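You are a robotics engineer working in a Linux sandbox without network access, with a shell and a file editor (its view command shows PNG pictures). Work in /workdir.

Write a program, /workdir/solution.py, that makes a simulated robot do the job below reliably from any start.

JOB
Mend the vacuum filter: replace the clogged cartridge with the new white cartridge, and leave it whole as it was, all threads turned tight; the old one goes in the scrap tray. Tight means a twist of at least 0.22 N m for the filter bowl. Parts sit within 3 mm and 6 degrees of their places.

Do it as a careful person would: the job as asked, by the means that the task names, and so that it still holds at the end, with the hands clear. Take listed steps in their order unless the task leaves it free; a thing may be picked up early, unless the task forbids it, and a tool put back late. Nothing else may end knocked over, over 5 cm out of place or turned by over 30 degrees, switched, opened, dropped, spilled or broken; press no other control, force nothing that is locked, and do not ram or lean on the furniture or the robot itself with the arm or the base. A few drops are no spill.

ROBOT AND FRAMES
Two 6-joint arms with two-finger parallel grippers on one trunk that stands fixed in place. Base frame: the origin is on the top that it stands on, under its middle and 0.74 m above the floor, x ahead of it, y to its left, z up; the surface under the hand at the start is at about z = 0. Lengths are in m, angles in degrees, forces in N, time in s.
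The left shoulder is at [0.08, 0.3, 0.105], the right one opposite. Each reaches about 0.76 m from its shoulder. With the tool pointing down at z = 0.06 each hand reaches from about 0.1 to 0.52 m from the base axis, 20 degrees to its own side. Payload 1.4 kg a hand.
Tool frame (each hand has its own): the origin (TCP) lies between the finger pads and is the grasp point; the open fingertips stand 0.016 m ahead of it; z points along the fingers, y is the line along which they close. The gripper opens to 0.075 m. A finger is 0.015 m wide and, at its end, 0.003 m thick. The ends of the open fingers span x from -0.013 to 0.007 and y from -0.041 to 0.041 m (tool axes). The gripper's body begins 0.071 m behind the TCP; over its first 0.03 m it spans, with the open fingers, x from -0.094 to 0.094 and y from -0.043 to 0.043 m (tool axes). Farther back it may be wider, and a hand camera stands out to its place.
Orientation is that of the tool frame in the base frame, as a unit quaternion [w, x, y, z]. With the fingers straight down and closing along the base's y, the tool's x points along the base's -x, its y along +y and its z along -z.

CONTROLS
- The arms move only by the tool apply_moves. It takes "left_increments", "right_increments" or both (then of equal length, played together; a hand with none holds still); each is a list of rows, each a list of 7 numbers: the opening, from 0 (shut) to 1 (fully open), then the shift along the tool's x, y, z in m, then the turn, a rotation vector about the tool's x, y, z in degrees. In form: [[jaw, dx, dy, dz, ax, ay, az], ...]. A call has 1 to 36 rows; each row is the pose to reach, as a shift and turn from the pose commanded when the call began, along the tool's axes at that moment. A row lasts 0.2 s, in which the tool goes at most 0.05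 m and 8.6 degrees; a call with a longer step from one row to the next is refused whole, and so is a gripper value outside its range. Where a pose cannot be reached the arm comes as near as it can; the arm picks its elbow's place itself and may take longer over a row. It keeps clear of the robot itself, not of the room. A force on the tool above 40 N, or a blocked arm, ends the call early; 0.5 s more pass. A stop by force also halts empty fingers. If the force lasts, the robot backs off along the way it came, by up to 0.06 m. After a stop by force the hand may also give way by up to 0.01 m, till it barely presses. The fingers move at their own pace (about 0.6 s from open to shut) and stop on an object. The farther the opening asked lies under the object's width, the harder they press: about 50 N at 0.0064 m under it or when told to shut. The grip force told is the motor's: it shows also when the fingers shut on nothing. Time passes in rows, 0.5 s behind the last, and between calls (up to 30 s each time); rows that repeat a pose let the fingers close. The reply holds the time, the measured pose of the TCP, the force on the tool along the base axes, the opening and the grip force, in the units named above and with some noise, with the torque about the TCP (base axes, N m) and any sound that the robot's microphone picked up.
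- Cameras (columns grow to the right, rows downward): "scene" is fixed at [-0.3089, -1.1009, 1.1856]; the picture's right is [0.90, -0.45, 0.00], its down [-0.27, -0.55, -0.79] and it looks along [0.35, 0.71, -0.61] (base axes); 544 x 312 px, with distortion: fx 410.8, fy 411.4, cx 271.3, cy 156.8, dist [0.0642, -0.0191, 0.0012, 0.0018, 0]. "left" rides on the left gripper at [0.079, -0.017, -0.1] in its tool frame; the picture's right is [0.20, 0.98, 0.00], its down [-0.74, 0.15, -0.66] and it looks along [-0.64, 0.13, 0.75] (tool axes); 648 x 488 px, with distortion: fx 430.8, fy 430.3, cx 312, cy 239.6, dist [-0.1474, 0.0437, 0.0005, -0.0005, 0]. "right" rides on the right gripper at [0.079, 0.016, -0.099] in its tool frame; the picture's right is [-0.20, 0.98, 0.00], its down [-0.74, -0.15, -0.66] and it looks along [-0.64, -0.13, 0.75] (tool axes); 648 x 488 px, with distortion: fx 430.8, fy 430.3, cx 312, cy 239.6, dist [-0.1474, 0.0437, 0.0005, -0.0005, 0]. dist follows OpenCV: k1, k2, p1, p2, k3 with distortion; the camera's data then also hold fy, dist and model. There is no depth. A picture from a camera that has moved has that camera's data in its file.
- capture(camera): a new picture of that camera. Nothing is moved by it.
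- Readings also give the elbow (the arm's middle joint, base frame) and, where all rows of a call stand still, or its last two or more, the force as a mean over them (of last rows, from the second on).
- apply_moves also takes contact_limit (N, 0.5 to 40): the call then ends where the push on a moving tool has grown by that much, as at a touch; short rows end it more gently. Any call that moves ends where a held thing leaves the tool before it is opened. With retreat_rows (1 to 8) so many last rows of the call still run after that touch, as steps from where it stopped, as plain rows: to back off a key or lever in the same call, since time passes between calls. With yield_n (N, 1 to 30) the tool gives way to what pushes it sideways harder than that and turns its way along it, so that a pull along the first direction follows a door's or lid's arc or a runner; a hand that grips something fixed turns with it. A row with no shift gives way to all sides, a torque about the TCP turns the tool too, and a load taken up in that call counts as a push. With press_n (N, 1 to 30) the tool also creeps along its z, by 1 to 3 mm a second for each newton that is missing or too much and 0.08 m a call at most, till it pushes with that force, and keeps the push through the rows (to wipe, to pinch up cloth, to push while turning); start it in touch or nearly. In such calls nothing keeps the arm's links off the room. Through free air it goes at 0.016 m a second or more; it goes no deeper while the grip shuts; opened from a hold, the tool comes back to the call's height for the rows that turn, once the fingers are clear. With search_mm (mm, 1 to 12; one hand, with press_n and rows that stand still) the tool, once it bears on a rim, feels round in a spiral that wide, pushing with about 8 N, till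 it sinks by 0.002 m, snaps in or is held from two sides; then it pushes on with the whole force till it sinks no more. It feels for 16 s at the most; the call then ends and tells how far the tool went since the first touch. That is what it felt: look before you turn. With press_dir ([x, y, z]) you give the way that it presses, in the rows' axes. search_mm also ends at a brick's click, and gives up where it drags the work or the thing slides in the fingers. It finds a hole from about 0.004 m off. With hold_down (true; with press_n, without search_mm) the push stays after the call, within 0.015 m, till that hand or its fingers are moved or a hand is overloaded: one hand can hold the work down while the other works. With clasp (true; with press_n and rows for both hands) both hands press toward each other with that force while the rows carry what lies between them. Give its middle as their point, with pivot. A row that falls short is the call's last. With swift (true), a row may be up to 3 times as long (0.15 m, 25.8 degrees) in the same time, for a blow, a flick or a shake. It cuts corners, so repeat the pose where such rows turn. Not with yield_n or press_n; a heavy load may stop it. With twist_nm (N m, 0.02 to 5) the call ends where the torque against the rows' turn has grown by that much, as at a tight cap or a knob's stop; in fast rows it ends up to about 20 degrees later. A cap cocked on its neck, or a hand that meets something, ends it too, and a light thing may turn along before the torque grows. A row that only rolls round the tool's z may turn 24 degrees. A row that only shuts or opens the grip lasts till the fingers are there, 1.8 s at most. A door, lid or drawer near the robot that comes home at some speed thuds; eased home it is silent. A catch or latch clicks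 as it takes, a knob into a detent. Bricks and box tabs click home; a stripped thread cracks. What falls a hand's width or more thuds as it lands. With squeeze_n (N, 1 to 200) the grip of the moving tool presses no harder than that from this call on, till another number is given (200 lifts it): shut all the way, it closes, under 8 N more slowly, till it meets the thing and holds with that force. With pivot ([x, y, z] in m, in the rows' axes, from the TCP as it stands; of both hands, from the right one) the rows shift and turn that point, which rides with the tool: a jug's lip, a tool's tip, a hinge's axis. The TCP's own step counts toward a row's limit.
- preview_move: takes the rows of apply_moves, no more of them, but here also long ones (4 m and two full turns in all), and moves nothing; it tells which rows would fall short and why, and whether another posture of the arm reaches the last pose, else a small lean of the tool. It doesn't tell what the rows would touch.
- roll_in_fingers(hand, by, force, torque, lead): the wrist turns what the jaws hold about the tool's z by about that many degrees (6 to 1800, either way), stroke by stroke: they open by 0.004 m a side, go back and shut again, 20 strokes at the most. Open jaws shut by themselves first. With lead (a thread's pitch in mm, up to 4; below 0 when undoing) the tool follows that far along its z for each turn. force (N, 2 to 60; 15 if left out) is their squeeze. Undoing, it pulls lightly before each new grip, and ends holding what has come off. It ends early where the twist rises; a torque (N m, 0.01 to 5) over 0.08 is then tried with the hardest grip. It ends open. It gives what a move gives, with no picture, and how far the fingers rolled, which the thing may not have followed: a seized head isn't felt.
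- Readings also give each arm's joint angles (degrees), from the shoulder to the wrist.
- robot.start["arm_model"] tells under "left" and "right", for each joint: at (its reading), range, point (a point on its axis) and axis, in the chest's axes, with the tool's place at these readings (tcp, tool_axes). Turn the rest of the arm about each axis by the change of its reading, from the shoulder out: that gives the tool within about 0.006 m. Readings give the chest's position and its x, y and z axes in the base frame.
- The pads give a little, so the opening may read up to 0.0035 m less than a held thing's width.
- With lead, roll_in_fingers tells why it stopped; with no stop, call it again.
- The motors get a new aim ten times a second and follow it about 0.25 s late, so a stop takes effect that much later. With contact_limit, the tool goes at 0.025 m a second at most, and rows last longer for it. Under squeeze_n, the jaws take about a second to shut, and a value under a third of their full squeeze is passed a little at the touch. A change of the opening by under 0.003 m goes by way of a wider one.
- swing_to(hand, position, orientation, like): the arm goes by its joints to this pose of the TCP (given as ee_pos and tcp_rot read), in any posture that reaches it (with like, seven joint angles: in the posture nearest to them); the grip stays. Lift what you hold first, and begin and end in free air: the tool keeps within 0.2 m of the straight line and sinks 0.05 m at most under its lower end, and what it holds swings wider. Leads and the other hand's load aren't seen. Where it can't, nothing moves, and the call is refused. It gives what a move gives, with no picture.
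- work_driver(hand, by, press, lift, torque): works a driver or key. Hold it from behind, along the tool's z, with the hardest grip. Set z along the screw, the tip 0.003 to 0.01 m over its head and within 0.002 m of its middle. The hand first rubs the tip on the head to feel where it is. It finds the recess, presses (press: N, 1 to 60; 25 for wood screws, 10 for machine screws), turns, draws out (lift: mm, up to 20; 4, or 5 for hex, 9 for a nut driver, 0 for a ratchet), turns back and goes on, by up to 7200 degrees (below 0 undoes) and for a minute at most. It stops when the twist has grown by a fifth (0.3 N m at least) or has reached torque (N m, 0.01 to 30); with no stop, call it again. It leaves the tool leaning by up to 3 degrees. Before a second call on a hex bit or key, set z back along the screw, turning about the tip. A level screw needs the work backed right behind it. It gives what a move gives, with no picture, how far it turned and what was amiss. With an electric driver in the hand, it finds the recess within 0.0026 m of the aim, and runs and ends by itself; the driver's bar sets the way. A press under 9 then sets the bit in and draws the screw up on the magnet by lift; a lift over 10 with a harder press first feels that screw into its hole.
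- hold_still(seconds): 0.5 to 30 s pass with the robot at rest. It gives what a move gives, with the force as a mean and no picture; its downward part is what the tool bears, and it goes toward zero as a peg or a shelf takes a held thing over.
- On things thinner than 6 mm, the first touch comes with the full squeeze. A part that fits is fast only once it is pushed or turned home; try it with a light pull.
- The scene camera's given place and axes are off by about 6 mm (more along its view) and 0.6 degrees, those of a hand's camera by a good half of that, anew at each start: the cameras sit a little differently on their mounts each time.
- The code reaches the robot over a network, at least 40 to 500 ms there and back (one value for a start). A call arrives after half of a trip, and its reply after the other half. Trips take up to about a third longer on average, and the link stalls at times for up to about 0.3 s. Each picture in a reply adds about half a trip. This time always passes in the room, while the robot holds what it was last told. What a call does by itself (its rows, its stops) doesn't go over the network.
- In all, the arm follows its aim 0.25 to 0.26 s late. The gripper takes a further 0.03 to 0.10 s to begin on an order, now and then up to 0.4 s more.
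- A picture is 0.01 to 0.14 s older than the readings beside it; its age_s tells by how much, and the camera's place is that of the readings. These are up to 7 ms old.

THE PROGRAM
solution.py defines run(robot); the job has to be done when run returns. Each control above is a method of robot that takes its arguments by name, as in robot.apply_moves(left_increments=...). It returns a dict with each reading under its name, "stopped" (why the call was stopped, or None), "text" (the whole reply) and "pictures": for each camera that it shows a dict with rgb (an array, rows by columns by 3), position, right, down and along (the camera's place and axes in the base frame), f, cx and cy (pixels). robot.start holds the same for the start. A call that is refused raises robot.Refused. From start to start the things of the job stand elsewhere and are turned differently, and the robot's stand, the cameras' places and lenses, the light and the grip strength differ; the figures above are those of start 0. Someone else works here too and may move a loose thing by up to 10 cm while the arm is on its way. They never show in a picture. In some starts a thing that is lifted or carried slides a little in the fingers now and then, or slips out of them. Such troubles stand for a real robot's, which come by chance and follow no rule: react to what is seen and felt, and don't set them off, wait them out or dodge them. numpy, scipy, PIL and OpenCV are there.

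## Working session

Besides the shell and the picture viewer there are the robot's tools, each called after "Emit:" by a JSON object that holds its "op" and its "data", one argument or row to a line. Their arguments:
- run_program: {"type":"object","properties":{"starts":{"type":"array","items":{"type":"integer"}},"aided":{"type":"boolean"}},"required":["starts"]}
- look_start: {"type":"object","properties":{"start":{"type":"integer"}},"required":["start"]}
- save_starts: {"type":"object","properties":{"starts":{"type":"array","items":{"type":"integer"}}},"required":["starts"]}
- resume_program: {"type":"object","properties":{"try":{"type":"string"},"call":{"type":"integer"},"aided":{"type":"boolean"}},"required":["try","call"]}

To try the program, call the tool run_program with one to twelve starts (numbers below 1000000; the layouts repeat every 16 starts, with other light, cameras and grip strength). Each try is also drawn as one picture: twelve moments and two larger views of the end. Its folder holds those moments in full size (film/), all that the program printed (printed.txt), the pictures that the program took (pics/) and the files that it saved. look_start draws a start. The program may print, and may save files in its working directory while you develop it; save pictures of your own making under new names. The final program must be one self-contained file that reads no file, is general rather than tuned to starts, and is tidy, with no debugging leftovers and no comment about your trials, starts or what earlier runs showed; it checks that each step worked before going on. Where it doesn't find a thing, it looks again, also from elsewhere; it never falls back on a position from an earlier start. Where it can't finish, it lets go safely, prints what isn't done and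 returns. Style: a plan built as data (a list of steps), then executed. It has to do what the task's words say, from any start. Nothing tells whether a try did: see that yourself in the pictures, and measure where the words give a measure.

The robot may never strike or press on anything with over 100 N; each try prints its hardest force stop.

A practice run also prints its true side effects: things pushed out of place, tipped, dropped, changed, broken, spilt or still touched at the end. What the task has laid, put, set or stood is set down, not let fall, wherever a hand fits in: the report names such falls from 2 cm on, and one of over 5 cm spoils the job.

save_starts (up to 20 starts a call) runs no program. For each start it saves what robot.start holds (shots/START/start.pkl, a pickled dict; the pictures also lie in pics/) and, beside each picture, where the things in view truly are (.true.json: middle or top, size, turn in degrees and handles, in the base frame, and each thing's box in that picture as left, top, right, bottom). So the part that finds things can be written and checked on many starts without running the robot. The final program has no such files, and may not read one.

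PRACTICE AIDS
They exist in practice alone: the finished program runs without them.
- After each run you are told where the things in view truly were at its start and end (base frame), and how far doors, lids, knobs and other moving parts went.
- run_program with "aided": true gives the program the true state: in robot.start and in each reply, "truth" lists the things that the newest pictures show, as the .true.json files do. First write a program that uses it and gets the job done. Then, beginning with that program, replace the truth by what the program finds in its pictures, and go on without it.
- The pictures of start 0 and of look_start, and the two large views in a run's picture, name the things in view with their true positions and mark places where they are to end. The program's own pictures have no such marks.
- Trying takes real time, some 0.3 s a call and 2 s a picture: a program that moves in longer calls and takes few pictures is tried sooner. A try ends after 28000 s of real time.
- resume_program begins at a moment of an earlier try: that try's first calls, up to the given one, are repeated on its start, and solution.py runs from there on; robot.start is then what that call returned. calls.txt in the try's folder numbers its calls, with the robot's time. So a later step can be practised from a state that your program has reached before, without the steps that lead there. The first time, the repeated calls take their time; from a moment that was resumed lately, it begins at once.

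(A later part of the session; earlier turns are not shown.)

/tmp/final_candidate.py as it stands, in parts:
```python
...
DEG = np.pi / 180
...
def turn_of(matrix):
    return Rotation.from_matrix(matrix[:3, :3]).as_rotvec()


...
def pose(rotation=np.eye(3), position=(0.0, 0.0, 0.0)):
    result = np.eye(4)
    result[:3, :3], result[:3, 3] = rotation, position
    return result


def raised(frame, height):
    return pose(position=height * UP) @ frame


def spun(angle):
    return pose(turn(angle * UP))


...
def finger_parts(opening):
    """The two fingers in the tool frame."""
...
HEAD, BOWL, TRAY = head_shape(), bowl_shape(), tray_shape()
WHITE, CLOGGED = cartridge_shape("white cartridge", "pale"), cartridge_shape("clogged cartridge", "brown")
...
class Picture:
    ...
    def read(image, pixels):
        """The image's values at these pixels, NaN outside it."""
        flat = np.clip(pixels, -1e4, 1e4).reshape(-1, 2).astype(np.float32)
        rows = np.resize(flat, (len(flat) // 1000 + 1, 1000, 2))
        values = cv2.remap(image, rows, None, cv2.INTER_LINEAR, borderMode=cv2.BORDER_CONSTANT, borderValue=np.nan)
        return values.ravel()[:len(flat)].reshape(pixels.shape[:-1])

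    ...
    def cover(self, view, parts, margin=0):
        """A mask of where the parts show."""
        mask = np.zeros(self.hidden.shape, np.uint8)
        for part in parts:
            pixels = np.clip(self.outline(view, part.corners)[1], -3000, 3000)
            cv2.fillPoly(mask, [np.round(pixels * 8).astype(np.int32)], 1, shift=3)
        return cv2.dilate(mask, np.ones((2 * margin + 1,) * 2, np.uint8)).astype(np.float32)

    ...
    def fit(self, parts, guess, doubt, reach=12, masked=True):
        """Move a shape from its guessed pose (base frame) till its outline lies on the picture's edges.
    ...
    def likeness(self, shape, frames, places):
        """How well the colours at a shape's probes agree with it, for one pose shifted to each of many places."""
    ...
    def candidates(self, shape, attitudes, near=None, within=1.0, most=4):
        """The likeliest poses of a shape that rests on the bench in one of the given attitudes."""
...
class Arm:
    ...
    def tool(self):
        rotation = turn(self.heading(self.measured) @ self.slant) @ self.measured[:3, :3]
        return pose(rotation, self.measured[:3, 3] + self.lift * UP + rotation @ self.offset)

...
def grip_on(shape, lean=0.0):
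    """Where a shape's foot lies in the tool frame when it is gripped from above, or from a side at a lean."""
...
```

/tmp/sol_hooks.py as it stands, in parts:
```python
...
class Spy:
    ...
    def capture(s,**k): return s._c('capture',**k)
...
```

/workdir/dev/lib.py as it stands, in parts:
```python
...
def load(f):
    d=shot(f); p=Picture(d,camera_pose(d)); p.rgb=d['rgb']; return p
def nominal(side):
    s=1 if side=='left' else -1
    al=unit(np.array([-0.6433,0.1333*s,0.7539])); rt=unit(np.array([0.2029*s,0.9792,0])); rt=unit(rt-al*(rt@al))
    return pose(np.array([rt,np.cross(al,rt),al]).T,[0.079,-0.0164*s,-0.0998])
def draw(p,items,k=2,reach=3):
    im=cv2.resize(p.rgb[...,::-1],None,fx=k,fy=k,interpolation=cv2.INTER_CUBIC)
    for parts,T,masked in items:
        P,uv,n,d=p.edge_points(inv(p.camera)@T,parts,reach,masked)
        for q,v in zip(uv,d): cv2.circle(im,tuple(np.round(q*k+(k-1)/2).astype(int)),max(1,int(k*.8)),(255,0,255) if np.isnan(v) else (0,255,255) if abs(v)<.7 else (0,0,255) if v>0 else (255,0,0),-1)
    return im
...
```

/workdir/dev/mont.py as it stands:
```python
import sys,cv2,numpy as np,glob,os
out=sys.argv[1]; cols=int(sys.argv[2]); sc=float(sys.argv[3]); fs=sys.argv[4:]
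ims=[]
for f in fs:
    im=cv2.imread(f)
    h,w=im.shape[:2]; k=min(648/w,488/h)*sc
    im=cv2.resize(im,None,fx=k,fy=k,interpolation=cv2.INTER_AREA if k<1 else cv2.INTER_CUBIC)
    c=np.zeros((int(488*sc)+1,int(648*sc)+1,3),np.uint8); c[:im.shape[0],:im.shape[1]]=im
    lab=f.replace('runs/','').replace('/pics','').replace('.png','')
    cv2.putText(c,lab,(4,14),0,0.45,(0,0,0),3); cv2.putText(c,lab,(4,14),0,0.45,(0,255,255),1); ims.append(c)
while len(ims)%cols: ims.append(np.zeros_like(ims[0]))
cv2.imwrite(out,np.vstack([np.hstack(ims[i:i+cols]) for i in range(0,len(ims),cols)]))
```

View /tmp/m1.png

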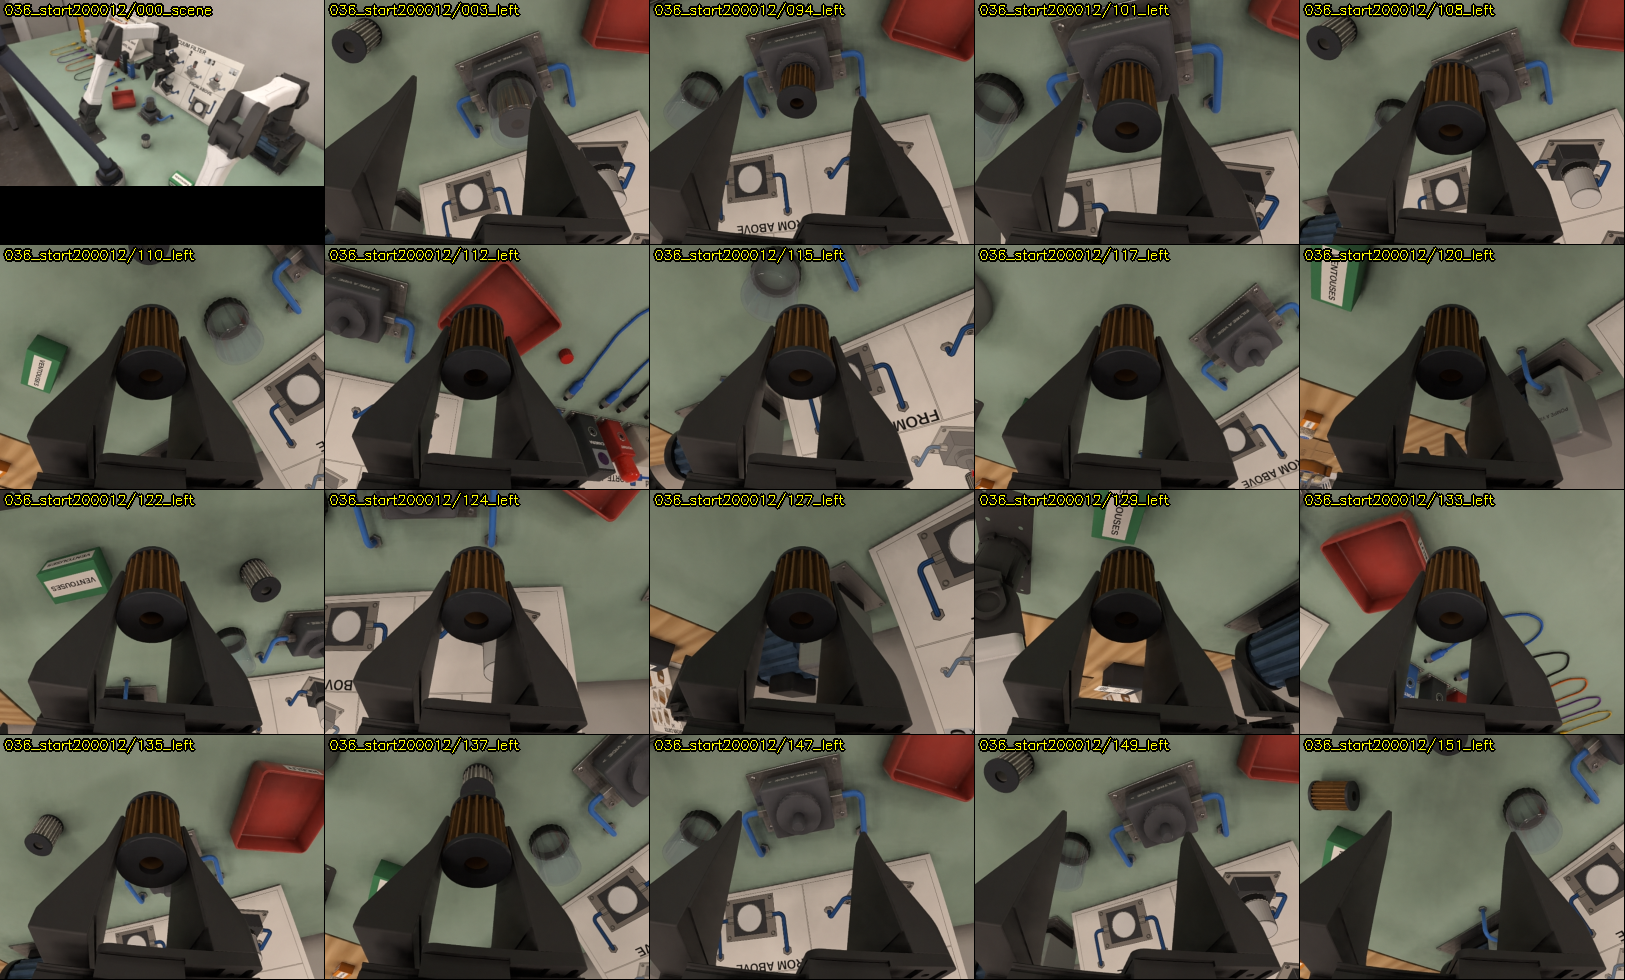

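```bash
cd /workdir && md5sum solution.py && cat dev/lib.py && cat build.sh && cat dev/hooks.py 2>/dev/null | head -80; ls dev; cat runs/036_start200012/pics/112_left.json
```

```text
76cd10b4029419b34ebc82d35e243b36  solution.py
import glob,json,sys,pickle,os,time,warnings
for _f in sorted(glob.glob('/workdir/src/*.py')): exec(compile(open(_f).read(),_f,'exec'))
np.set_printoptions(precision=1,suppress=True,linewidth=200)
def shot(f):
    d=json.load(open(f.replace('.png','.json'))); d['rgb']=cv2.imread(f)[...,::-1].copy(); return d
def load(f):
    d=shot(f); p=Picture(d,camera_pose(d)); p.rgb=d['rgb']; return p
def nominal(side):
    s=1 if side=='left' else -1
    al=unit(np.array([-0.6433,0.1333*s,0.7539])); rt=unit(np.array([0.2029*s,0.9792,0])); rt=unit(rt-al*(rt@al))
    return pose(np.array([rt,np.cross(al,rt),al]).T,[0.079,-0.0164*s,-0.0998])
def draw(p,items,k=2,reach=3):
    im=cv2.resize(p.rgb[...,::-1],None,fx=k,fy=k,interpolation=cv2.INTER_CUBIC)
    for parts,T,masked in items:
        P,uv,n,d=p.edge_points(inv(p.camera)@T,parts,reach,masked)
        for q,v in zip(uv,d): cv2.circle(im,tuple(np.round(q*k+(k-1)/2).astype(int)),max(1,int(k*.8)),(255,0,255) if np.isnan(v) else (0,255,255) if abs(v)<.7 else (0,0,255) if v>0 else (255,0,0),-1)
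    return im
SH={s.name:s for s in (WHITE,CLOGGED,BOWL,TRAY,HEAD)}
def looks(run):
    log=pickle.load(open(f'/workdir/runs/{run}/log.pkl','rb'))
    fs=[f for f in sorted(glob.glob(f'/workdir/runs/{run}/pics/*.png')) if 'scene' not in f and '/000_' not in f]
    assert len(fs)>=len(log),(len(fs),len(log))
    for e,f in zip(log,fs): e['file']=f
    return log
def pic(e,mask_load=True):
    d=shot(e['file']); p=Picture(d,e['camera']); p.rgb=d['rgb']; p.hidden[int(.84*488):]=1
    p.hidden=np.maximum(p.hidden,p.cover(inv(e['mount']),finger_parts(e['opening']),3))
    if e['load'] and mask_load: p.hidden=np.maximum(p.hidden,p.cover(inv(e['mount'])@e['load'][1],RESTING[e['load'][0]][(e['load']+(0,))[2]].parts,3))
    return p
def truth(e,name):
    for x in e['truth'] or []:
        if name in x['name'] and 'centre' in x: return np.array(x['centre']),x['yaw'],x['tilt']
#!/bin/bash
cd /workdir
cat src/*.py > solution.py
for f in "$@"; do cat dev/$f.py >> solution.py; done
python -m py_compile solution.py && wc -l solution.py

# ---- development hooks
import sys, pickle, traceback
np.set_printoptions(precision=1, suppress=True, linewidth=220)
class Spy:
    def __init__(s, robot): s.r=robot; s.start=robot.start; s.Refused=robot.Refused; s.n=0; s.truth=robot.start.get('truth'); s.log=[]
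    def _c(s,name,**k):
        s.n+=1; r=getattr(s.r,name)(**k)
        if r.get('truth'): s.truth=r['truth']
        return r
    def capture(s,**k): return s._c('capture',**k)
    def preview_move(s,**k):
        r=s._c('preview_move',**k)
        if 'every row' not in r['text']: print('     preview',r['text'][:150])
        return r
    def apply_moves(s,**k):
        r=s._c('apply_moves',**k); side='left' if 'left_increments' in k else 'right'; rows=k[side+'_increments']
        ex=[l for l in r['text'].split('\n') if not l.startswith(('right','chest','left','time')) and l.strip()]
        print('  #%d %s t%.0f %dr'%(s.n,side[0],r['time'],len(rows)),'j%.2f'%rows[-1][0],np.array(rows[-1][1:4])*1000,np.array(rows[-1][4:]),{a:b for a,b in k.items() if 'incr' not in a} or '','p',np.array(r[side+'_ee_pos'])*1000,'F',r[side+'_wrist_force'],'Tz',r[side+'_torque'][2],'w%.1f'%(r[side+'_grip_width']*1000),'q4 %.0f q6 %.0f'%(r[side+'_joint angles'][4],r[side+'_joint angles'][6]),' '.join(ex)[:170])
        return r
    def __getattr__(s,name): return lambda **k: s._c(name,**k)
def _true(spy,name):
    for x in spy.truth or []:
        if name in x['name'] and 'centre' in x: return (np.array(x['centre'])*1000).astype(int).tolist(),x['yaw'],x['tilt']
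_look=Arm.look; _level=Arm.level; _ml=Arm.measure_load; _fit=Picture.fit; _find=Picture.find
def look(self):
    p=_look(self); spy=self.robot
    print('  #%d look'%spy.n,self.side[0],'tool',self.tool[:3,3]*1000,*[(n[0],_true(spy,n)) for n in ('white','bowl','clog') if spy.truth and _true(spy,n)])
    spy.log.append(dict(camera=p.camera.copy(),n=spy.n,side=self.side,measured=self.measured.copy(),tool=self.tool,mount=self.mount.copy(),opening=self.opening,load=None if self.load is None else (self.load.shape.name,self.load.grip.copy(),[w is self.load.shape for w in RESTING[self.load.shape.name]].index(True)),truth=spy.truth))
    return p
def level(self,picture,found):
    r=_level(self,picture,found)
    print('     level ->',r[:3,3]*1000,'yaw %.1f'%(turn_of(r)[2]/DEG),'slant',self.slant[:2]/DEG,'lift %.1f roll %.0f'%(self.lift*1000,self.place_of(self.tool)[5]/DEG),'last fit %.2f %d'%picture.lastfit[1:])
    self.robot.log[-1].update(found=r.copy(),slant=self.slant.copy(),lift=self.lift,fit=picture.lastfit[1:])
    return r
def fit(self,*a,**k):
    self.lastfit=_fit(self,*a,**k); self.__dict__.setdefault('fits',[]).append(self.lastfit); return self.lastfit
def ml(self,picture):
    picture.fits=[]; r=_ml(self,picture); g=self.load.grip; picture.lastfit=max(picture.fits,key=merit_of)
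    print('     load',self.load.shape.name[:5],g[:3,3]*1000,turn_of(g[:3,:3]@DOWN)/DEG,'fit %.2f %d'%picture.lastfit[1:],'foot',(self.tool@g)[:3,3]*1000)
    return r
def find(self,shape,*a,**k):
    r=_find(self,shape,*a,**k)
    if r is not None: print('     found',shape.name[:6],'h%.0f'%(shape.body[2,3]*1000),r.pose[:3,3]*1000,turn_of(r.pose)/DEG,'%.2f %d'%r[1:])
    return r
Arm.look=look; Arm.level=level; Arm.measure_load=ml; Picture.fit=fit; Picture.find=find
def _wrap(cls,name,fmt):
    f=getattr(cls,name)
    def g(self,*a,**k):
        r=f(self,*a,**k); print('    ',name,fmt(self,a,r)); return r
    setattr(cls,name,g)
_wrap(Job,'match_on_filter',lambda s,a,r:(a[0].name[:5],r and '%.2f %d z%.1f'%(r.share,r.count,r.pose[2,3]*1000)))
_wrap(Job,'best_grasp',lambda s,a,r:'%s lean %.0f most %.2f'%(a[0].side,a[2]/DEG,a[3])+(' None' if r is None else ' cost %.2f place %s'%(s.hindrance(a[0],a[1].shape,r),a[0].place_of(r[0])/[DEG,.001,.001,DEG,DEG,DEG])))
_wrap(Job,'hover',lambda s,a,r:'%s %s'%(a[0][:3,3]*1000,s.arm.place_of(s.arm.tool)/[DEG,.001,.001,DEG,DEG,DEG]))
_wrap(Job,'centre_wrist',lambda s,a,r:(s.arm.offset*1000,s.axis*1000))
_co=carry_out
def carry_out(job,step):
    print(' STEP',step.aim); return _co(job,step)
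_run=run
def run(robot):
    import contextlib
    spy=Spy(robot)
    with open('log.txt','w') as f, contextlib.redirect_stdout(f):
        try: _run(spy)
        except Exception: traceback.print_exc(file=sys.stdout)
    pickle.dump(spy.log,open('log.pkl','wb'))
    T=open('log.txt').read(); print([l.split(': ')[-1][:60] for l in T.split('\n') if l and not l.startswith(' ')][-8:],'leant',T.count('leant'))
ba.py
ba2.py
base0.py
c.sh
cam.py
drop.py
drop_.py
fing.py
g.sh
hooks.py
ins.py
kin.py
lg.sh
lib.py
mk.sh
mont.py
o.png
probe.py
shapefit.py
t1.py
t10.py
t11.py
t12.py
t13.py
t14.py
t15.py
t16.py
t17.py
t18.py
t19.py
t2.py
t3.py
t4.py
t5.py
t6.py
t7.py
t8.py
t9.py
tight.py
v.sh
vis0.py
{"position": [0.1576, 0.2995, 0.2547], "right": [-0.3827, 0.9239, -0.0032], "down": [0.6656, 0.2781, 0.6925], "along": [0.6408, 0.2629, -0.7214], "f": 430.8, "cx": 312.0, "cy": 239.6, "fy": 430.3, "dist": [-0.1474, 0.0437, 0.0005, -0.0005, 0], "model": "radial", "age_s": 0.026}
```

```bash
cd /workdir && ls runs/036_start200012; grep -c . runs/036_start200012/calls.txt; head -30 runs/036_start200012/calls.txt; ls runs/036_start200012/pics | wc -l; grep -c capture runs/036_start200012/calls.txt
```

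```text
calls.txt
film
film.png
pics
printed.txt
solution.py
271
1 1.2 s apply_moves
2 4.7 s apply_moves
3 5.1 s capture
4 8.0 s apply_moves
5 8.4 s capture
6 10.1 s apply_moves
7 10.4 s capture
8 11.9 s apply_moves
9 13.3 s apply_moves
10 14.4 s apply_moves
11 14.8 s capture
12 19.2 s apply_moves
13 19.6 s capture
14 22.6 s apply_moves
15 23.0 s capture
16 27.2 s apply_moves
17 27.6 s capture
18 30.0 s apply_moves
19 31.1 s apply_moves
20 33.2 s apply_moves
21 38.5 s apply_moves
22 39.9 s apply_moves
23 41.2 s apply_moves
24 46.9 s apply_moves
25 47.9 s apply_moves
26 50.0 s apply_moves
27 55.3 s apply_moves
28 56.6 s apply_moves
29 58.0 s apply_moves
30 63.6 s apply_moves
122
58
```

```bash
cd /workdir && cat > dev/t20.py <<'EOF'
exec(open('/workdir/dev/lib.py').read())
R='runs/036_start200012/pics/'
ims=[]
for n in (112,133,135):
    f=R+'%03d_left.png'%n
    p=load(f); m=nominal('left'); tool=p.camera@inv(m)
    p.hidden[int(.84*488):]=1
    p.hidden=np.maximum(p.hidden,p.cover(inv(m),finger_parts(0.0345),3))
    g=grip_on(CLOGGED)
    best=max((p.fit(CLOGGED.parts,raised(tool@g,-s),[0.004,0.002,0.004,DEG,4*DEG,1e-4],12,masked=False) for s in (0,.005,.01)),key=merit_of)
    p.hidden=np.maximum(p.hidden,p.cover(inv(p.camera)@best.pose,CLOGGED.parts,3))
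    att=[spun(y*DEG) for y in TRAY.yaws]
    c=p.candidates(TRAY,att)
    print(n,'tool',tool[:3,3]*1000,'cands',len(c))
    doubt=[0.01,0.01,0.01,3*DEG,3*DEG,8*DEG]
    it=[]
    for g in c:
        mt=p.fit(TRAY.parts,g,doubt,16)
        print('   ',g[:3,3]*1000,turn_of(g)[2]/DEG,'->',mt.pose[:3,3]*1000,turn_of(mt.pose)/DEG,'%.2f %d'%mt[1:],'like %.2f'%p.likeness(TRAY,mt.pose,np.zeros((1,3)))[0])
        it.append((TRAY.parts,mt.pose,True))
    ims.append(draw(p,it[:1],1))
cv2.imwrite('/tmp/m2.png',np.hstack(ims))
EOF
python3 dev/t20.py
```

```text
112 tool [236.6 331.9 158.9] cands 4
    [284. 384.   0.] 75.00000000000001 -> [282.9 374.2   4.2] [-0.3 -3.1 67.1] 0.73 94 like 0.84
    [264. 388.   0.] 45.0 -> [266.2 382.7  -1.3] [ 0.2  0.  43.7] 0.06 8 like 0.68
    [256. 432.   0.] 14.999999999999998 -> [256. 432.   0.] [ 0.  0. 15.] 0.00 0 like 0.73
    [268. 448.   0.] 14.999999999999998 -> [268. 448.   0.] [ 0.  0. 15.] 0.00 0 like 0.73
133 tool [174.  394.5 155.6] cands 4
    [292. 380.   0.] 75.00000000000001 -> [293.2 384.7  -5.8] [ 1.3 -2.  67.5] 0.47 66 like 0.88
    [304. 396.   0.] 60.00000000000001 -> [297.4 392.1  -7. ] [-1.  -0.8 65.9] 0.50 65 like 0.88
    [308. 368.   0.] 60.00000000000001 -> [313.4 373.8   5.8] [-0.6 -0.5 66.4] 0.09 15 like 0.60
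    [284. 400.   0.] 60.00000000000001 -> [281.3 385.6   7.4] [ 0.8 -1.7 67.1] 0.50 71 like 0.90
135 tool [167.2 232.6 157. ] cands 4
    [276. 364.   0.] 75.00000000000001 -> [277.9 368.7  -1.1] [ 5.1 -0.9 70.7] 0.60 87 like 0.96
    [296. 360.   0.] 75.00000000000001 -> [279.7 369.7  -3.2] [ 4.2 -1.9 71.1] 0.55 81 like 0.96
    [268. 344.   0.] 45.0 -> [265.8 344.8  -3.2] [-0.2  0.6 53.7] 0.08 14 like 0.79
    [288. 380.   0.] 60.00000000000001 -> [279.5 369.6  -2.8] [ 4.2 -1.6 70.6] 0.58 85 like 0.96
```

View /tmp/m2.png

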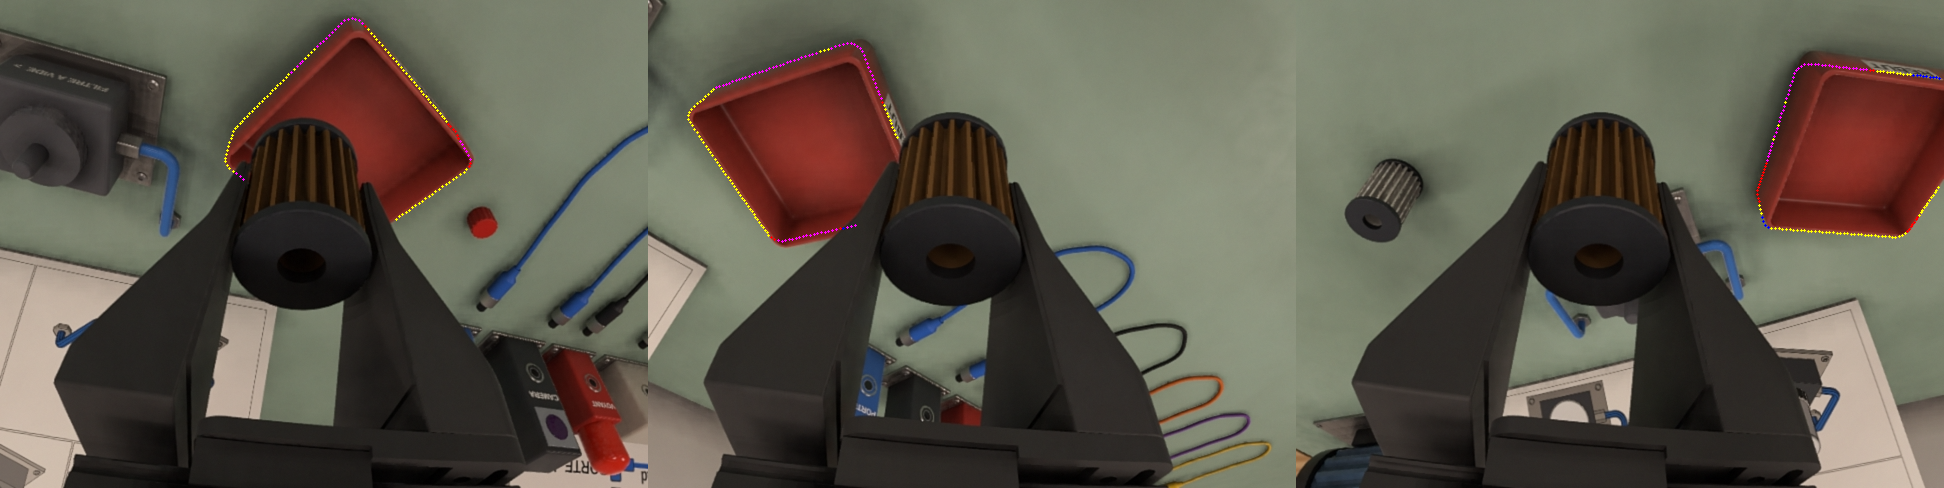

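```bash
cd /workdir && P=runs/036_start180006/pics; python3 dev/mont.py /tmp/m3.png 4 0.6 $P/000_scene.png $P/119_left.png $P/125_left.png $P/129_left.png $P/132_left.png $P/137_right.png $P/143_right.png $P/147_right.png $P/159_left.png $P/164_right.png $P/169_right.png $P/182_left.png $P/186_right.png $P/199_left.png $P/206_right.png $P/211_right.png; for n in 137 143 147 164 169 186 206 211; do echo $n $(cut -c1-170 $P/${n}_right.json); done
```

```text
137 {"position": [0.2979, -0.1314, 0.2351], "right": [-0.3575, 0.9328, 0.0453], "down": [0.5749, 0.1816, 0.7979], "along": [0.7361, 0.3113, -0.6011], "f": 430.8, "cx": 312.0,
143 {"position": [0.5104, -0.1136, 0.181], "right": [-0.6467, -0.7627, -0.0054], "down": [-0.5789, 0.4863, 0.6544], "along": [-0.4966, 0.4264, -0.756], "f": 430.8, "cx": 312.
147 {"position": [0.5243, -0.1187, 0.1341], "right": [-0.646, -0.7633, 0.0042], "down": [-0.5921, 0.5046, 0.6283], "along": [-0.4818, 0.4035, -0.7779], "f": 430.8, "cx": 312.
164 {"position": [0.3028, -0.1307, 0.2372], "right": [-0.3506, 0.9339, 0.0706], "down": [0.631, 0.1798, 0.7546], "along": [0.692, 0.3092, -0.6523], "f": 430.8, "cx": 312.0, "
169 {"position": [0.5035, -0.1336, 0.1711], "right": [-0.8715, -0.4891, 0.0354], "down": [-0.337, 0.6499, 0.6812], "along": [-0.3562, 0.5817, -0.7312], "f": 430.8, "cx": 312.
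186 {"position": [0.3036, -0.1299, 0.2391], "right": [-0.346, 0.9365, 0.0562], "down": [0.6271, 0.1863, 0.7564], "along": [0.6979, 0.297, -0.6518], "f": 430.8, "cx": 312.0, "
206 {"position": [0.3019, -0.1285, 0.2401], "right": [-0.354, 0.9333, 0.0612], "down": [0.6282, 0.1888, 0.7548], "along": [0.6928, 0.3057, -0.6532], "f": 430.8, "cx": 312.0,
211 {"position": [0.4504, -0.0654, 0.2064], "right": [-0.8422, -0.5328, -0.0829], "down": [-0.5363, 0.8437, 0.0267], "along": [0.0557, 0.0669, -0.9962], "f": 430.8, "cx": 312
```

View /tmp/m3.png

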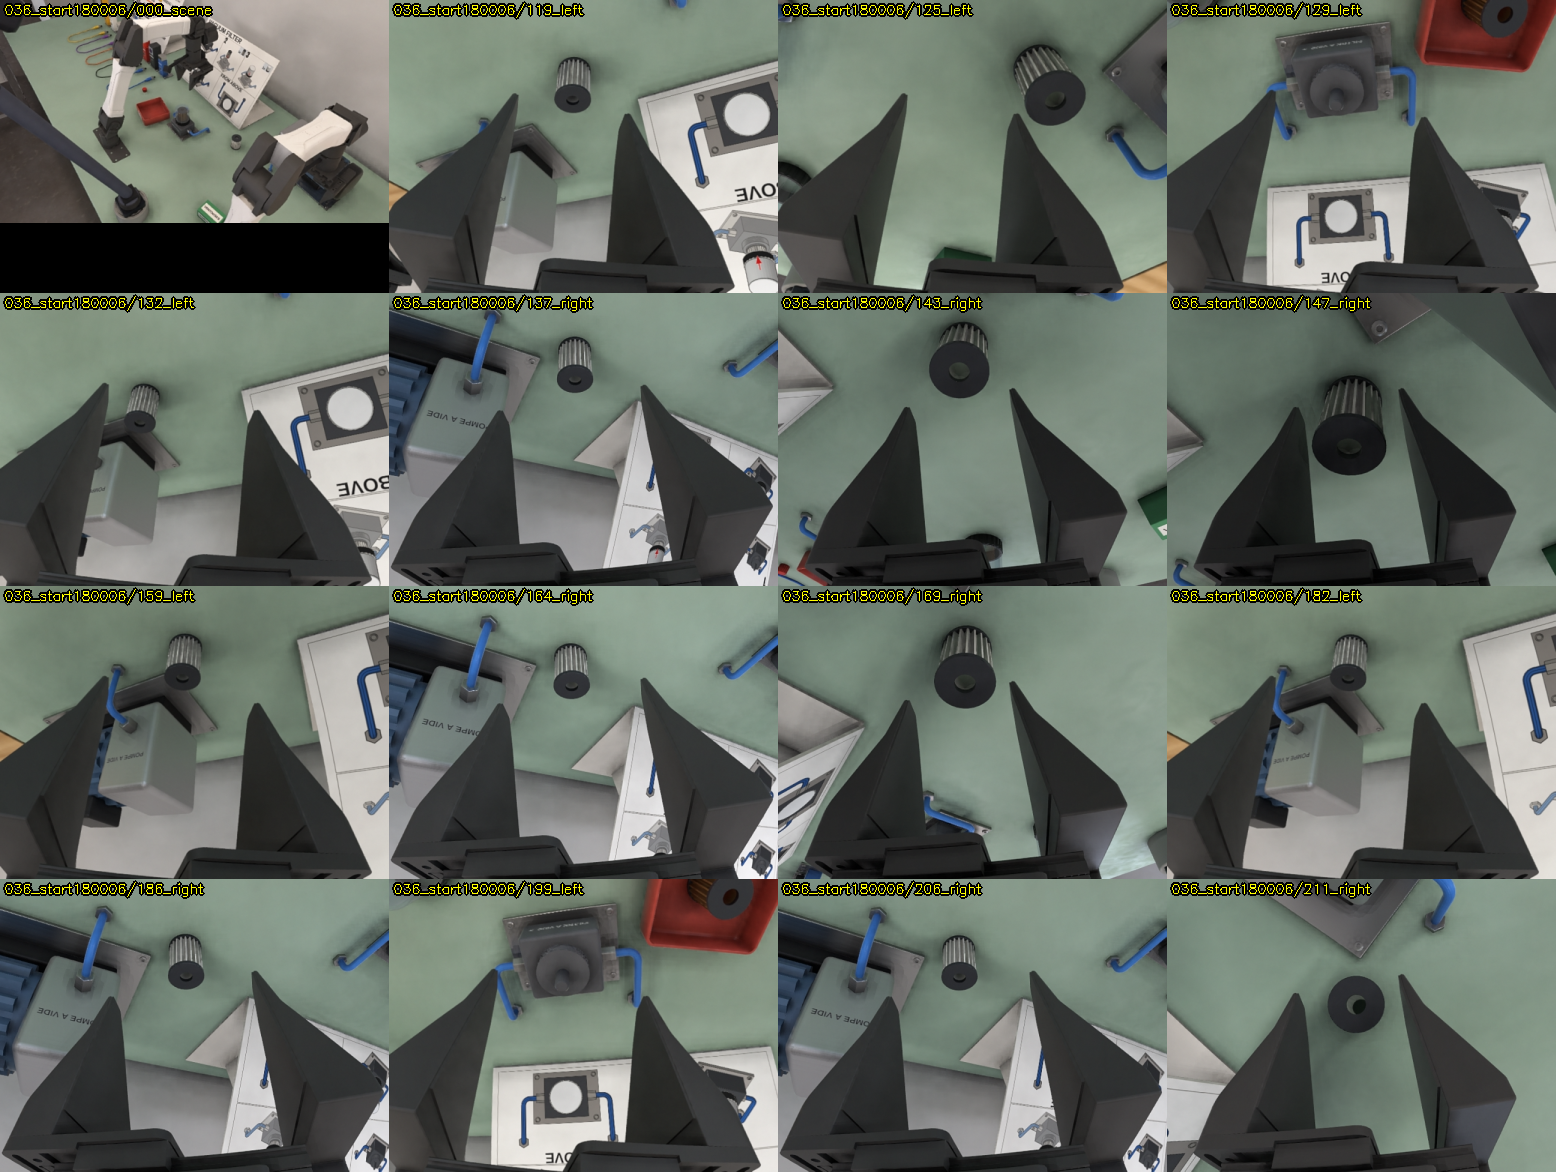

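```bash
cd /workdir && ./build.sh hooks && ls runs/*/log.pkl | wc -l && ls runs/*/log.pkl | sed 's/runs.//; s/_start.*//' | uniq -c | tr '\n' ' '; nproc; free -g | head -2
```

```text
1315 solution.py
61
      1 003       1 008       3 009       3 010       2 012       6 013      10 014       3 017       4 018       4 019       2 020       5 021       5 022       6 023       6 025 2
               total        used        free      shared  buff/cache   available
Mem:               3           0           3           0           0           3
```

Emit:
{"op": "run_program", "data": {
  "starts": [180006]
}}

```text
start 180006: the program ran to its end; ended at 424 s after 212 calls; force stops 0; side effects: none; picture: runs/037_start180006/film.png
truly, at the start (base frame, m): white cartridge middle [0.426, 0.01, 0.024], turned 121.0 degrees; filter bowl middle [0.32, 0.2, 0.074], turned -90.0 degrees; clogged cartridge middle [0.32, 0.2, 0.076], turned -90.0 degrees; scrap tray top [0.266, 0.339, 0.004], turned -100.0 degrees; scrap tray middle [0.266, 0.339, 0.018], turned -100.0 degrees; leaflet middle [0.593, 0.27, 0.133], turned -92.0 degrees; red cap middle [0.31, 0.495, 0.008], turned -180.0 degrees; suction cup pack middle [0.18, -0.16, 0.018], turned -80.0 degrees; blue plug middle [0.37, 0.554, 0.008], turned -90.0 degrees; blue lead middle [0.254, 0.598, 0.003]; blue plug middle [0.37, 0.642, 0.008], turned -90.0 degrees
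truly, at the end (base frame, m): white cartridge middle [0.32, 0.2, 0.076], turned -101.0 degrees; filter bowl middle [0.32, 0.2, 0.074], turned -39.0 degrees; clogged cartridge middle [0.266, 0.337, 0.028], turned -60.0 degrees; scrap tray top [0.266, 0.339, 0.004], turned -100.0 degrees; scrap tray middle [0.266, 0.339, 0.018], turned -100.0 degrees; suction cup pack middle [0.18, -0.16, 0.018], turned -80.0 degrees; red cap middle [0.31, 0.495, 0.008], turned -180.0 degrees; leaflet middle [0.593, 0.27, 0.133], turned -92.0 degrees; blue lead middle [0.254, 0.598, 0.003]
['The filter is mended.'] leant 0
```

```bash
cd /workdir && awk '/capture/{n++; printf "%s:%s(%s) ", n,$1,$2}' runs/036_start180006/calls.txt; echo; ls runs/036_start180006/pics | grep png | grep -v '^000' | cat -n | awk '{printf "%s:%s ",$1,$2}'; echo; sed -n 140,175p runs/036_start180006/calls.txt
```

```text
1:3(4.5) 2:5(7.4) 3:7(8.9) 4:11(12.3) 5:13(16.7) 6:15(19.4) 7:17(23.6) 8:62(139.0) 9:66(143.4) 10:73(154.5) 11:77(159.0) 12:79(162.7) 13:84(172.1) 14:87(175.4) 15:94(185.8) 16:96(191.6) 17:101(199.9) 18:105(208.2) 19:107(211.8) 20:112(220.7) 21:117(229.4) 22:121(234.9) 23:129(250.8) 24:131(255.1) 25:135(263.7) 26:140(271.6) 27:149(290.1) 28:151(294.5) 29:155(303.1) 30:167(323.0) 31:169(327.2) 32:173(335.8) 33:178(344.2) 34:181(348.4) 35:183(349.7) 36:186(353.5) 37:189(360.7) 38:193(368.1) 39:201(385.1) 40:206(391.8) 41:209(396.0) 42:211(397.3) 43:214(401.1) 44:218(407.9) 45:220(410.4) 46:222(411.8) 47:224(415.0) 48:229(421.3) 49:231(424.2) 50:236(430.9) 51:239(435.7) 52:242(439.7) 53:245(444.4) 54:247(446.0) 55:249(449.7) 56:251(451.3) 57:253(453.9) 58:257(458.8) 59:261(462.6) 60:263(467.0) 61:313(598.6) 
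1:003_left.png 2:006_left.png 3:008_left.png 4:012_left.png 5:015_left.png 6:018_left.png 7:020_left.png 8:080_left.png 9:084_left.png 10:092_left.png 11:097_left.png 12:099_left.png 13:105_left.png 14:109_left.png 15:117_left.png 16:119_left.png 17:125_left.png 18:129_left.png 19:132_left.png 20:137_right.png 21:143_right.png 22:147_right.png 23:157_left.png 24:159_left.png 25:164_right.png 26:169_right.png 27:179_left.png 28:182_left.png 29:186_right.png 30:199_left.png 31:202_left.png 32:206_right.png 33:211_right.png 34:215_right.png 35:217_right.png 36:220_right.png 37:223_right.png 38:228_right.png 39:236_left.png 40:242_left.png 41:245_left.png 42:247_left.png 43:250_left.png 44:255_left.png 45:257_left.png 46:259_left.png 47:261_left.png 48:266_left.png 49:268_left.png 50:274_left.png 51:277_left.png 52:280_left.png 53:283_left.png 54:285_left.png 55:287_left.png 56:289_left.png 57:292_left.png 58:296_left.png 59:300_left.png 60:302_left.png 61:357_left.png 
140 271.6 s capture
141 272.8 s apply_moves
142 276.0 s apply_moves
143 278.0 s apply_moves
144 280.0 s apply_moves
145 282.1 s apply_moves
146 283.2 s apply_moves
147 288.1 s apply_moves
148 289.9 s apply_moves
149 290.1 s capture
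150 294.3 s apply_moves
151 294.5 s capture
152 295.6 s preview_move
153 299.1 s apply_moves
154 302.9 s apply_moves
155 303.1 s capture
156 304.1 s preview_move
157 305.2 s apply_moves
158 309.8 s apply_moves
159 311.8 s apply_moves
160 312.6 s apply_moves
161 313.8 s apply_moves
162 315.4 s apply_moves
163 316.3 s apply_moves
164 317.4 s apply_moves
165 320.9 s apply_moves
166 322.8 s apply_moves
167 323.0 s capture
168 327.0 s apply_moves
169 327.2 s capture
170 328.3 s preview_move
171 331.8 s apply_moves
172 335.6 s apply_moves
173 335.8 s capture
174 336.9 s preview_move
175 338.0 s apply_moves
```

```bash
cd /workdir && cat > dev/peek.py <<'EOF'


def run(robot):
    s = robot.start
    for k in s:
        if k.startswith("right") or k in ("stopped",):
            print(k, s[k])
    robot.capture(camera="scene")
    robot.capture(camera="right")
EOF
./build.sh peek
```

```text
1257 solution.py
```

Emit:
{"op": "resume_program", "data": {
  "try": "036_start180006",
  "call": 159
}}

```text
start 180006: the program ran to its end; ended at 312 s after 2 calls; force stops 0; side effects: none; picture: runs/038_start180006/film.png
truly, at the start (base frame, m): white cartridge middle [0.426, 0.01, 0.024], turned 121.0 degrees; filter bowl middle [0.32, 0.2, 0.074], turned -90.0 degrees; clogged cartridge middle [0.32, 0.2, 0.076], turned -90.0 degrees; scrap tray top [0.266, 0.339, 0.004], turned -100.0 degrees; scrap tray middle [0.266, 0.339, 0.018], turned -100.0 degrees; leaflet middle [0.593, 0.27, 0.133], turned -92.0 degrees; red cap middle [0.31, 0.495, 0.008], turned -180.0 degrees; suction cup pack middle [0.18, -0.16, 0.018], turned -80.0 degrees; blue plug middle [0.37, 0.554, 0.008], turned -90.0 degrees; blue lead middle [0.254, 0.598, 0.003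]; blue plug middle [0.37, 0.642, 0.008], turned -90.0 degrees
truly, at the end (base frame, m): white cartridge middle [0.456, -0.049, 0.024], turned 120.0 degrees; filter bowl middle [0.212, 0.09, 0.034], turned -156.0 degrees; clogged cartridge middle [0.267, 0.338, 0.028], turned -60.0 degrees; scrap tray top [0.266, 0.339, 0.004], turned -100.0 degrees; scrap tray middle [0.266, 0.339, 0.018], turned -100.0 degrees; red cap middle [0.31, 0.495, 0.008], turned -180.0 degrees; leaflet middle [0.593, 0.27, 0.133], turned -92.0 degrees; blue plug middle [0.37, 0.554, 0.008], turned -90.0 degrees; suction cup pack middle [0.18, -0.16, 0.018], turned -80.0 degrees; blue lead middle [0.254, 0.598, 0.003]; black plug middle [0.37, 0.69, 0.008], turned -90.0 degrees
stopped None
right_ee_pos [0.4616, -0.0585, 0.0924]
right_tcp_rot [-0.011, 0.698, 0.716, -0.01]
right_wrist_force [-5.5, 0.0, 20.4]
right_torque [-1.14, -1.25, -0.21]
right_grip_width 0.0537
right_grasp_force 0.0
right_joint angles [25.8, 44.7, 0.0, 50.0, 86.8, 89.2, 114.3]
right_elbow [0.2457, -0.2109, 0.2948]
right joints allow a turn about the tool's z of [0.0, -10.0]
```

```bash
cd /workdir && ls runs/038_start180006/pics | grep png | tail -5; python3 - <<'EOF'
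import cv2,glob,numpy as np
fs=sorted(glob.glob('/workdir/runs/038_start180006/pics/*.png'))
s=cv2.imread([f for f in fs if 'scene' in f][-1]); r=cv2.imread([f for f in fs if 'right' in f][-1])
s=cv2.resize(s[40:280,200:500],None,fx=3,fy=3,interpolation=cv2.INTER_CUBIC)
c=np.zeros((720,900+648,3),np.uint8); c[:,:900]=s; c[:488,900:]=r
cv2.imwrite('/tmp/m4.png',c)
EOF
```

```text
193_scene.png
194_right.png
```

View /tmp/m4.png

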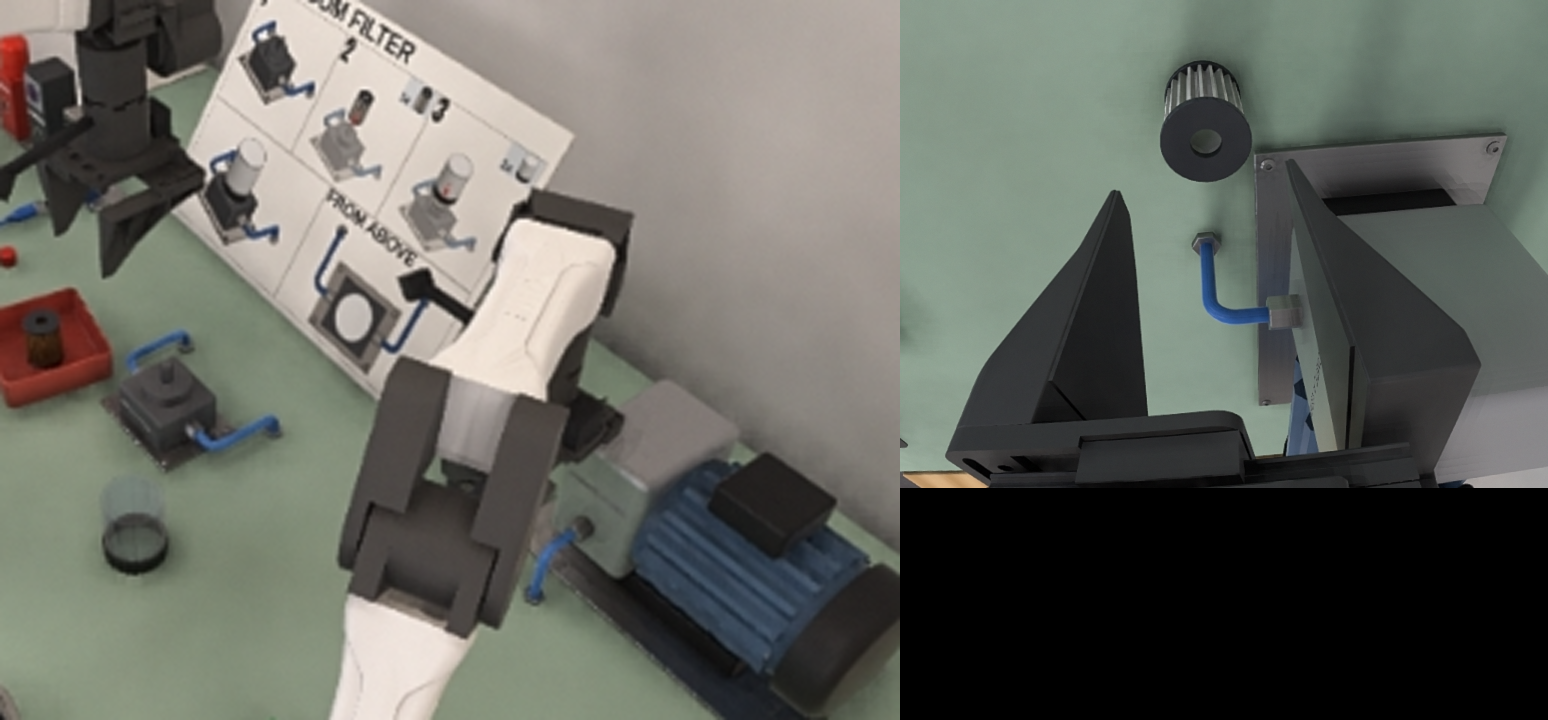

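```bash
cd /workdir && ./build.sh && cat > dev/t21.py <<'EOF'
exec(open('/workdir/dev/lib.py').read())
ims=[]
for f in ['runs/036_start180006/pics/137_right.png','runs/036_start180006/pics/159_left.png','runs/036_start180006/pics/000_scene.png']:
    p=load(f); b=p.classes['bench']
    im=p.rgb[...,::-1].astype(np.float32); im[...,2]=im[...,2]*(1-b)+0*b; im[...,0]*=(1-b)
    c=np.zeros((488,648,3),np.uint8); c[:im.shape[0],:im.shape[1]]=im; ims.append(c)
row2=[]
p=load('runs/036_start200012/pics/133_left.png')
rgb=cv2.GaussianBlur(p.rgb.astype(np.float32),(0,0),.7)+4
for m in (p.maps['red'],np.log(rgb[...,0]/rgb[...,1]),p.classes['red']):
    row2.append(cv2.cvtColor(np.clip(60+m*150,0,255).astype(np.uint8),cv2.COLOR_GRAY2BGR))
cv2.imwrite('/tmp/m5.png',cv2.resize(np.vstack([np.hstack(ims),np.hstack(row2)]),None,fx=.8,fy=.8,interpolation=cv2.INTER_AREA))
np.set_printoptions(precision=2)
print(p.maps['red'][45:85:2,130]); print(np.log(rgb[...,0]/rgb[...,1])[45:85:2,130])
EOF
python3 dev/t21.py
```

```text
1248 solution.py
[-0.1  -0.1  -0.1  -0.1  -0.1  -0.09 -0.08 -0.09 -0.09 -0.06  0.05  0.19  0.3   0.41  0.53  0.61  0.68  0.78  0.8   0.67]
[-0.03 -0.04 -0.05 -0.05 -0.04 -0.04 -0.03 -0.05 -0.05 -0.01  0.14  0.31  0.45  0.59  0.73  0.81  0.85  0.89  0.88  0.83]
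```

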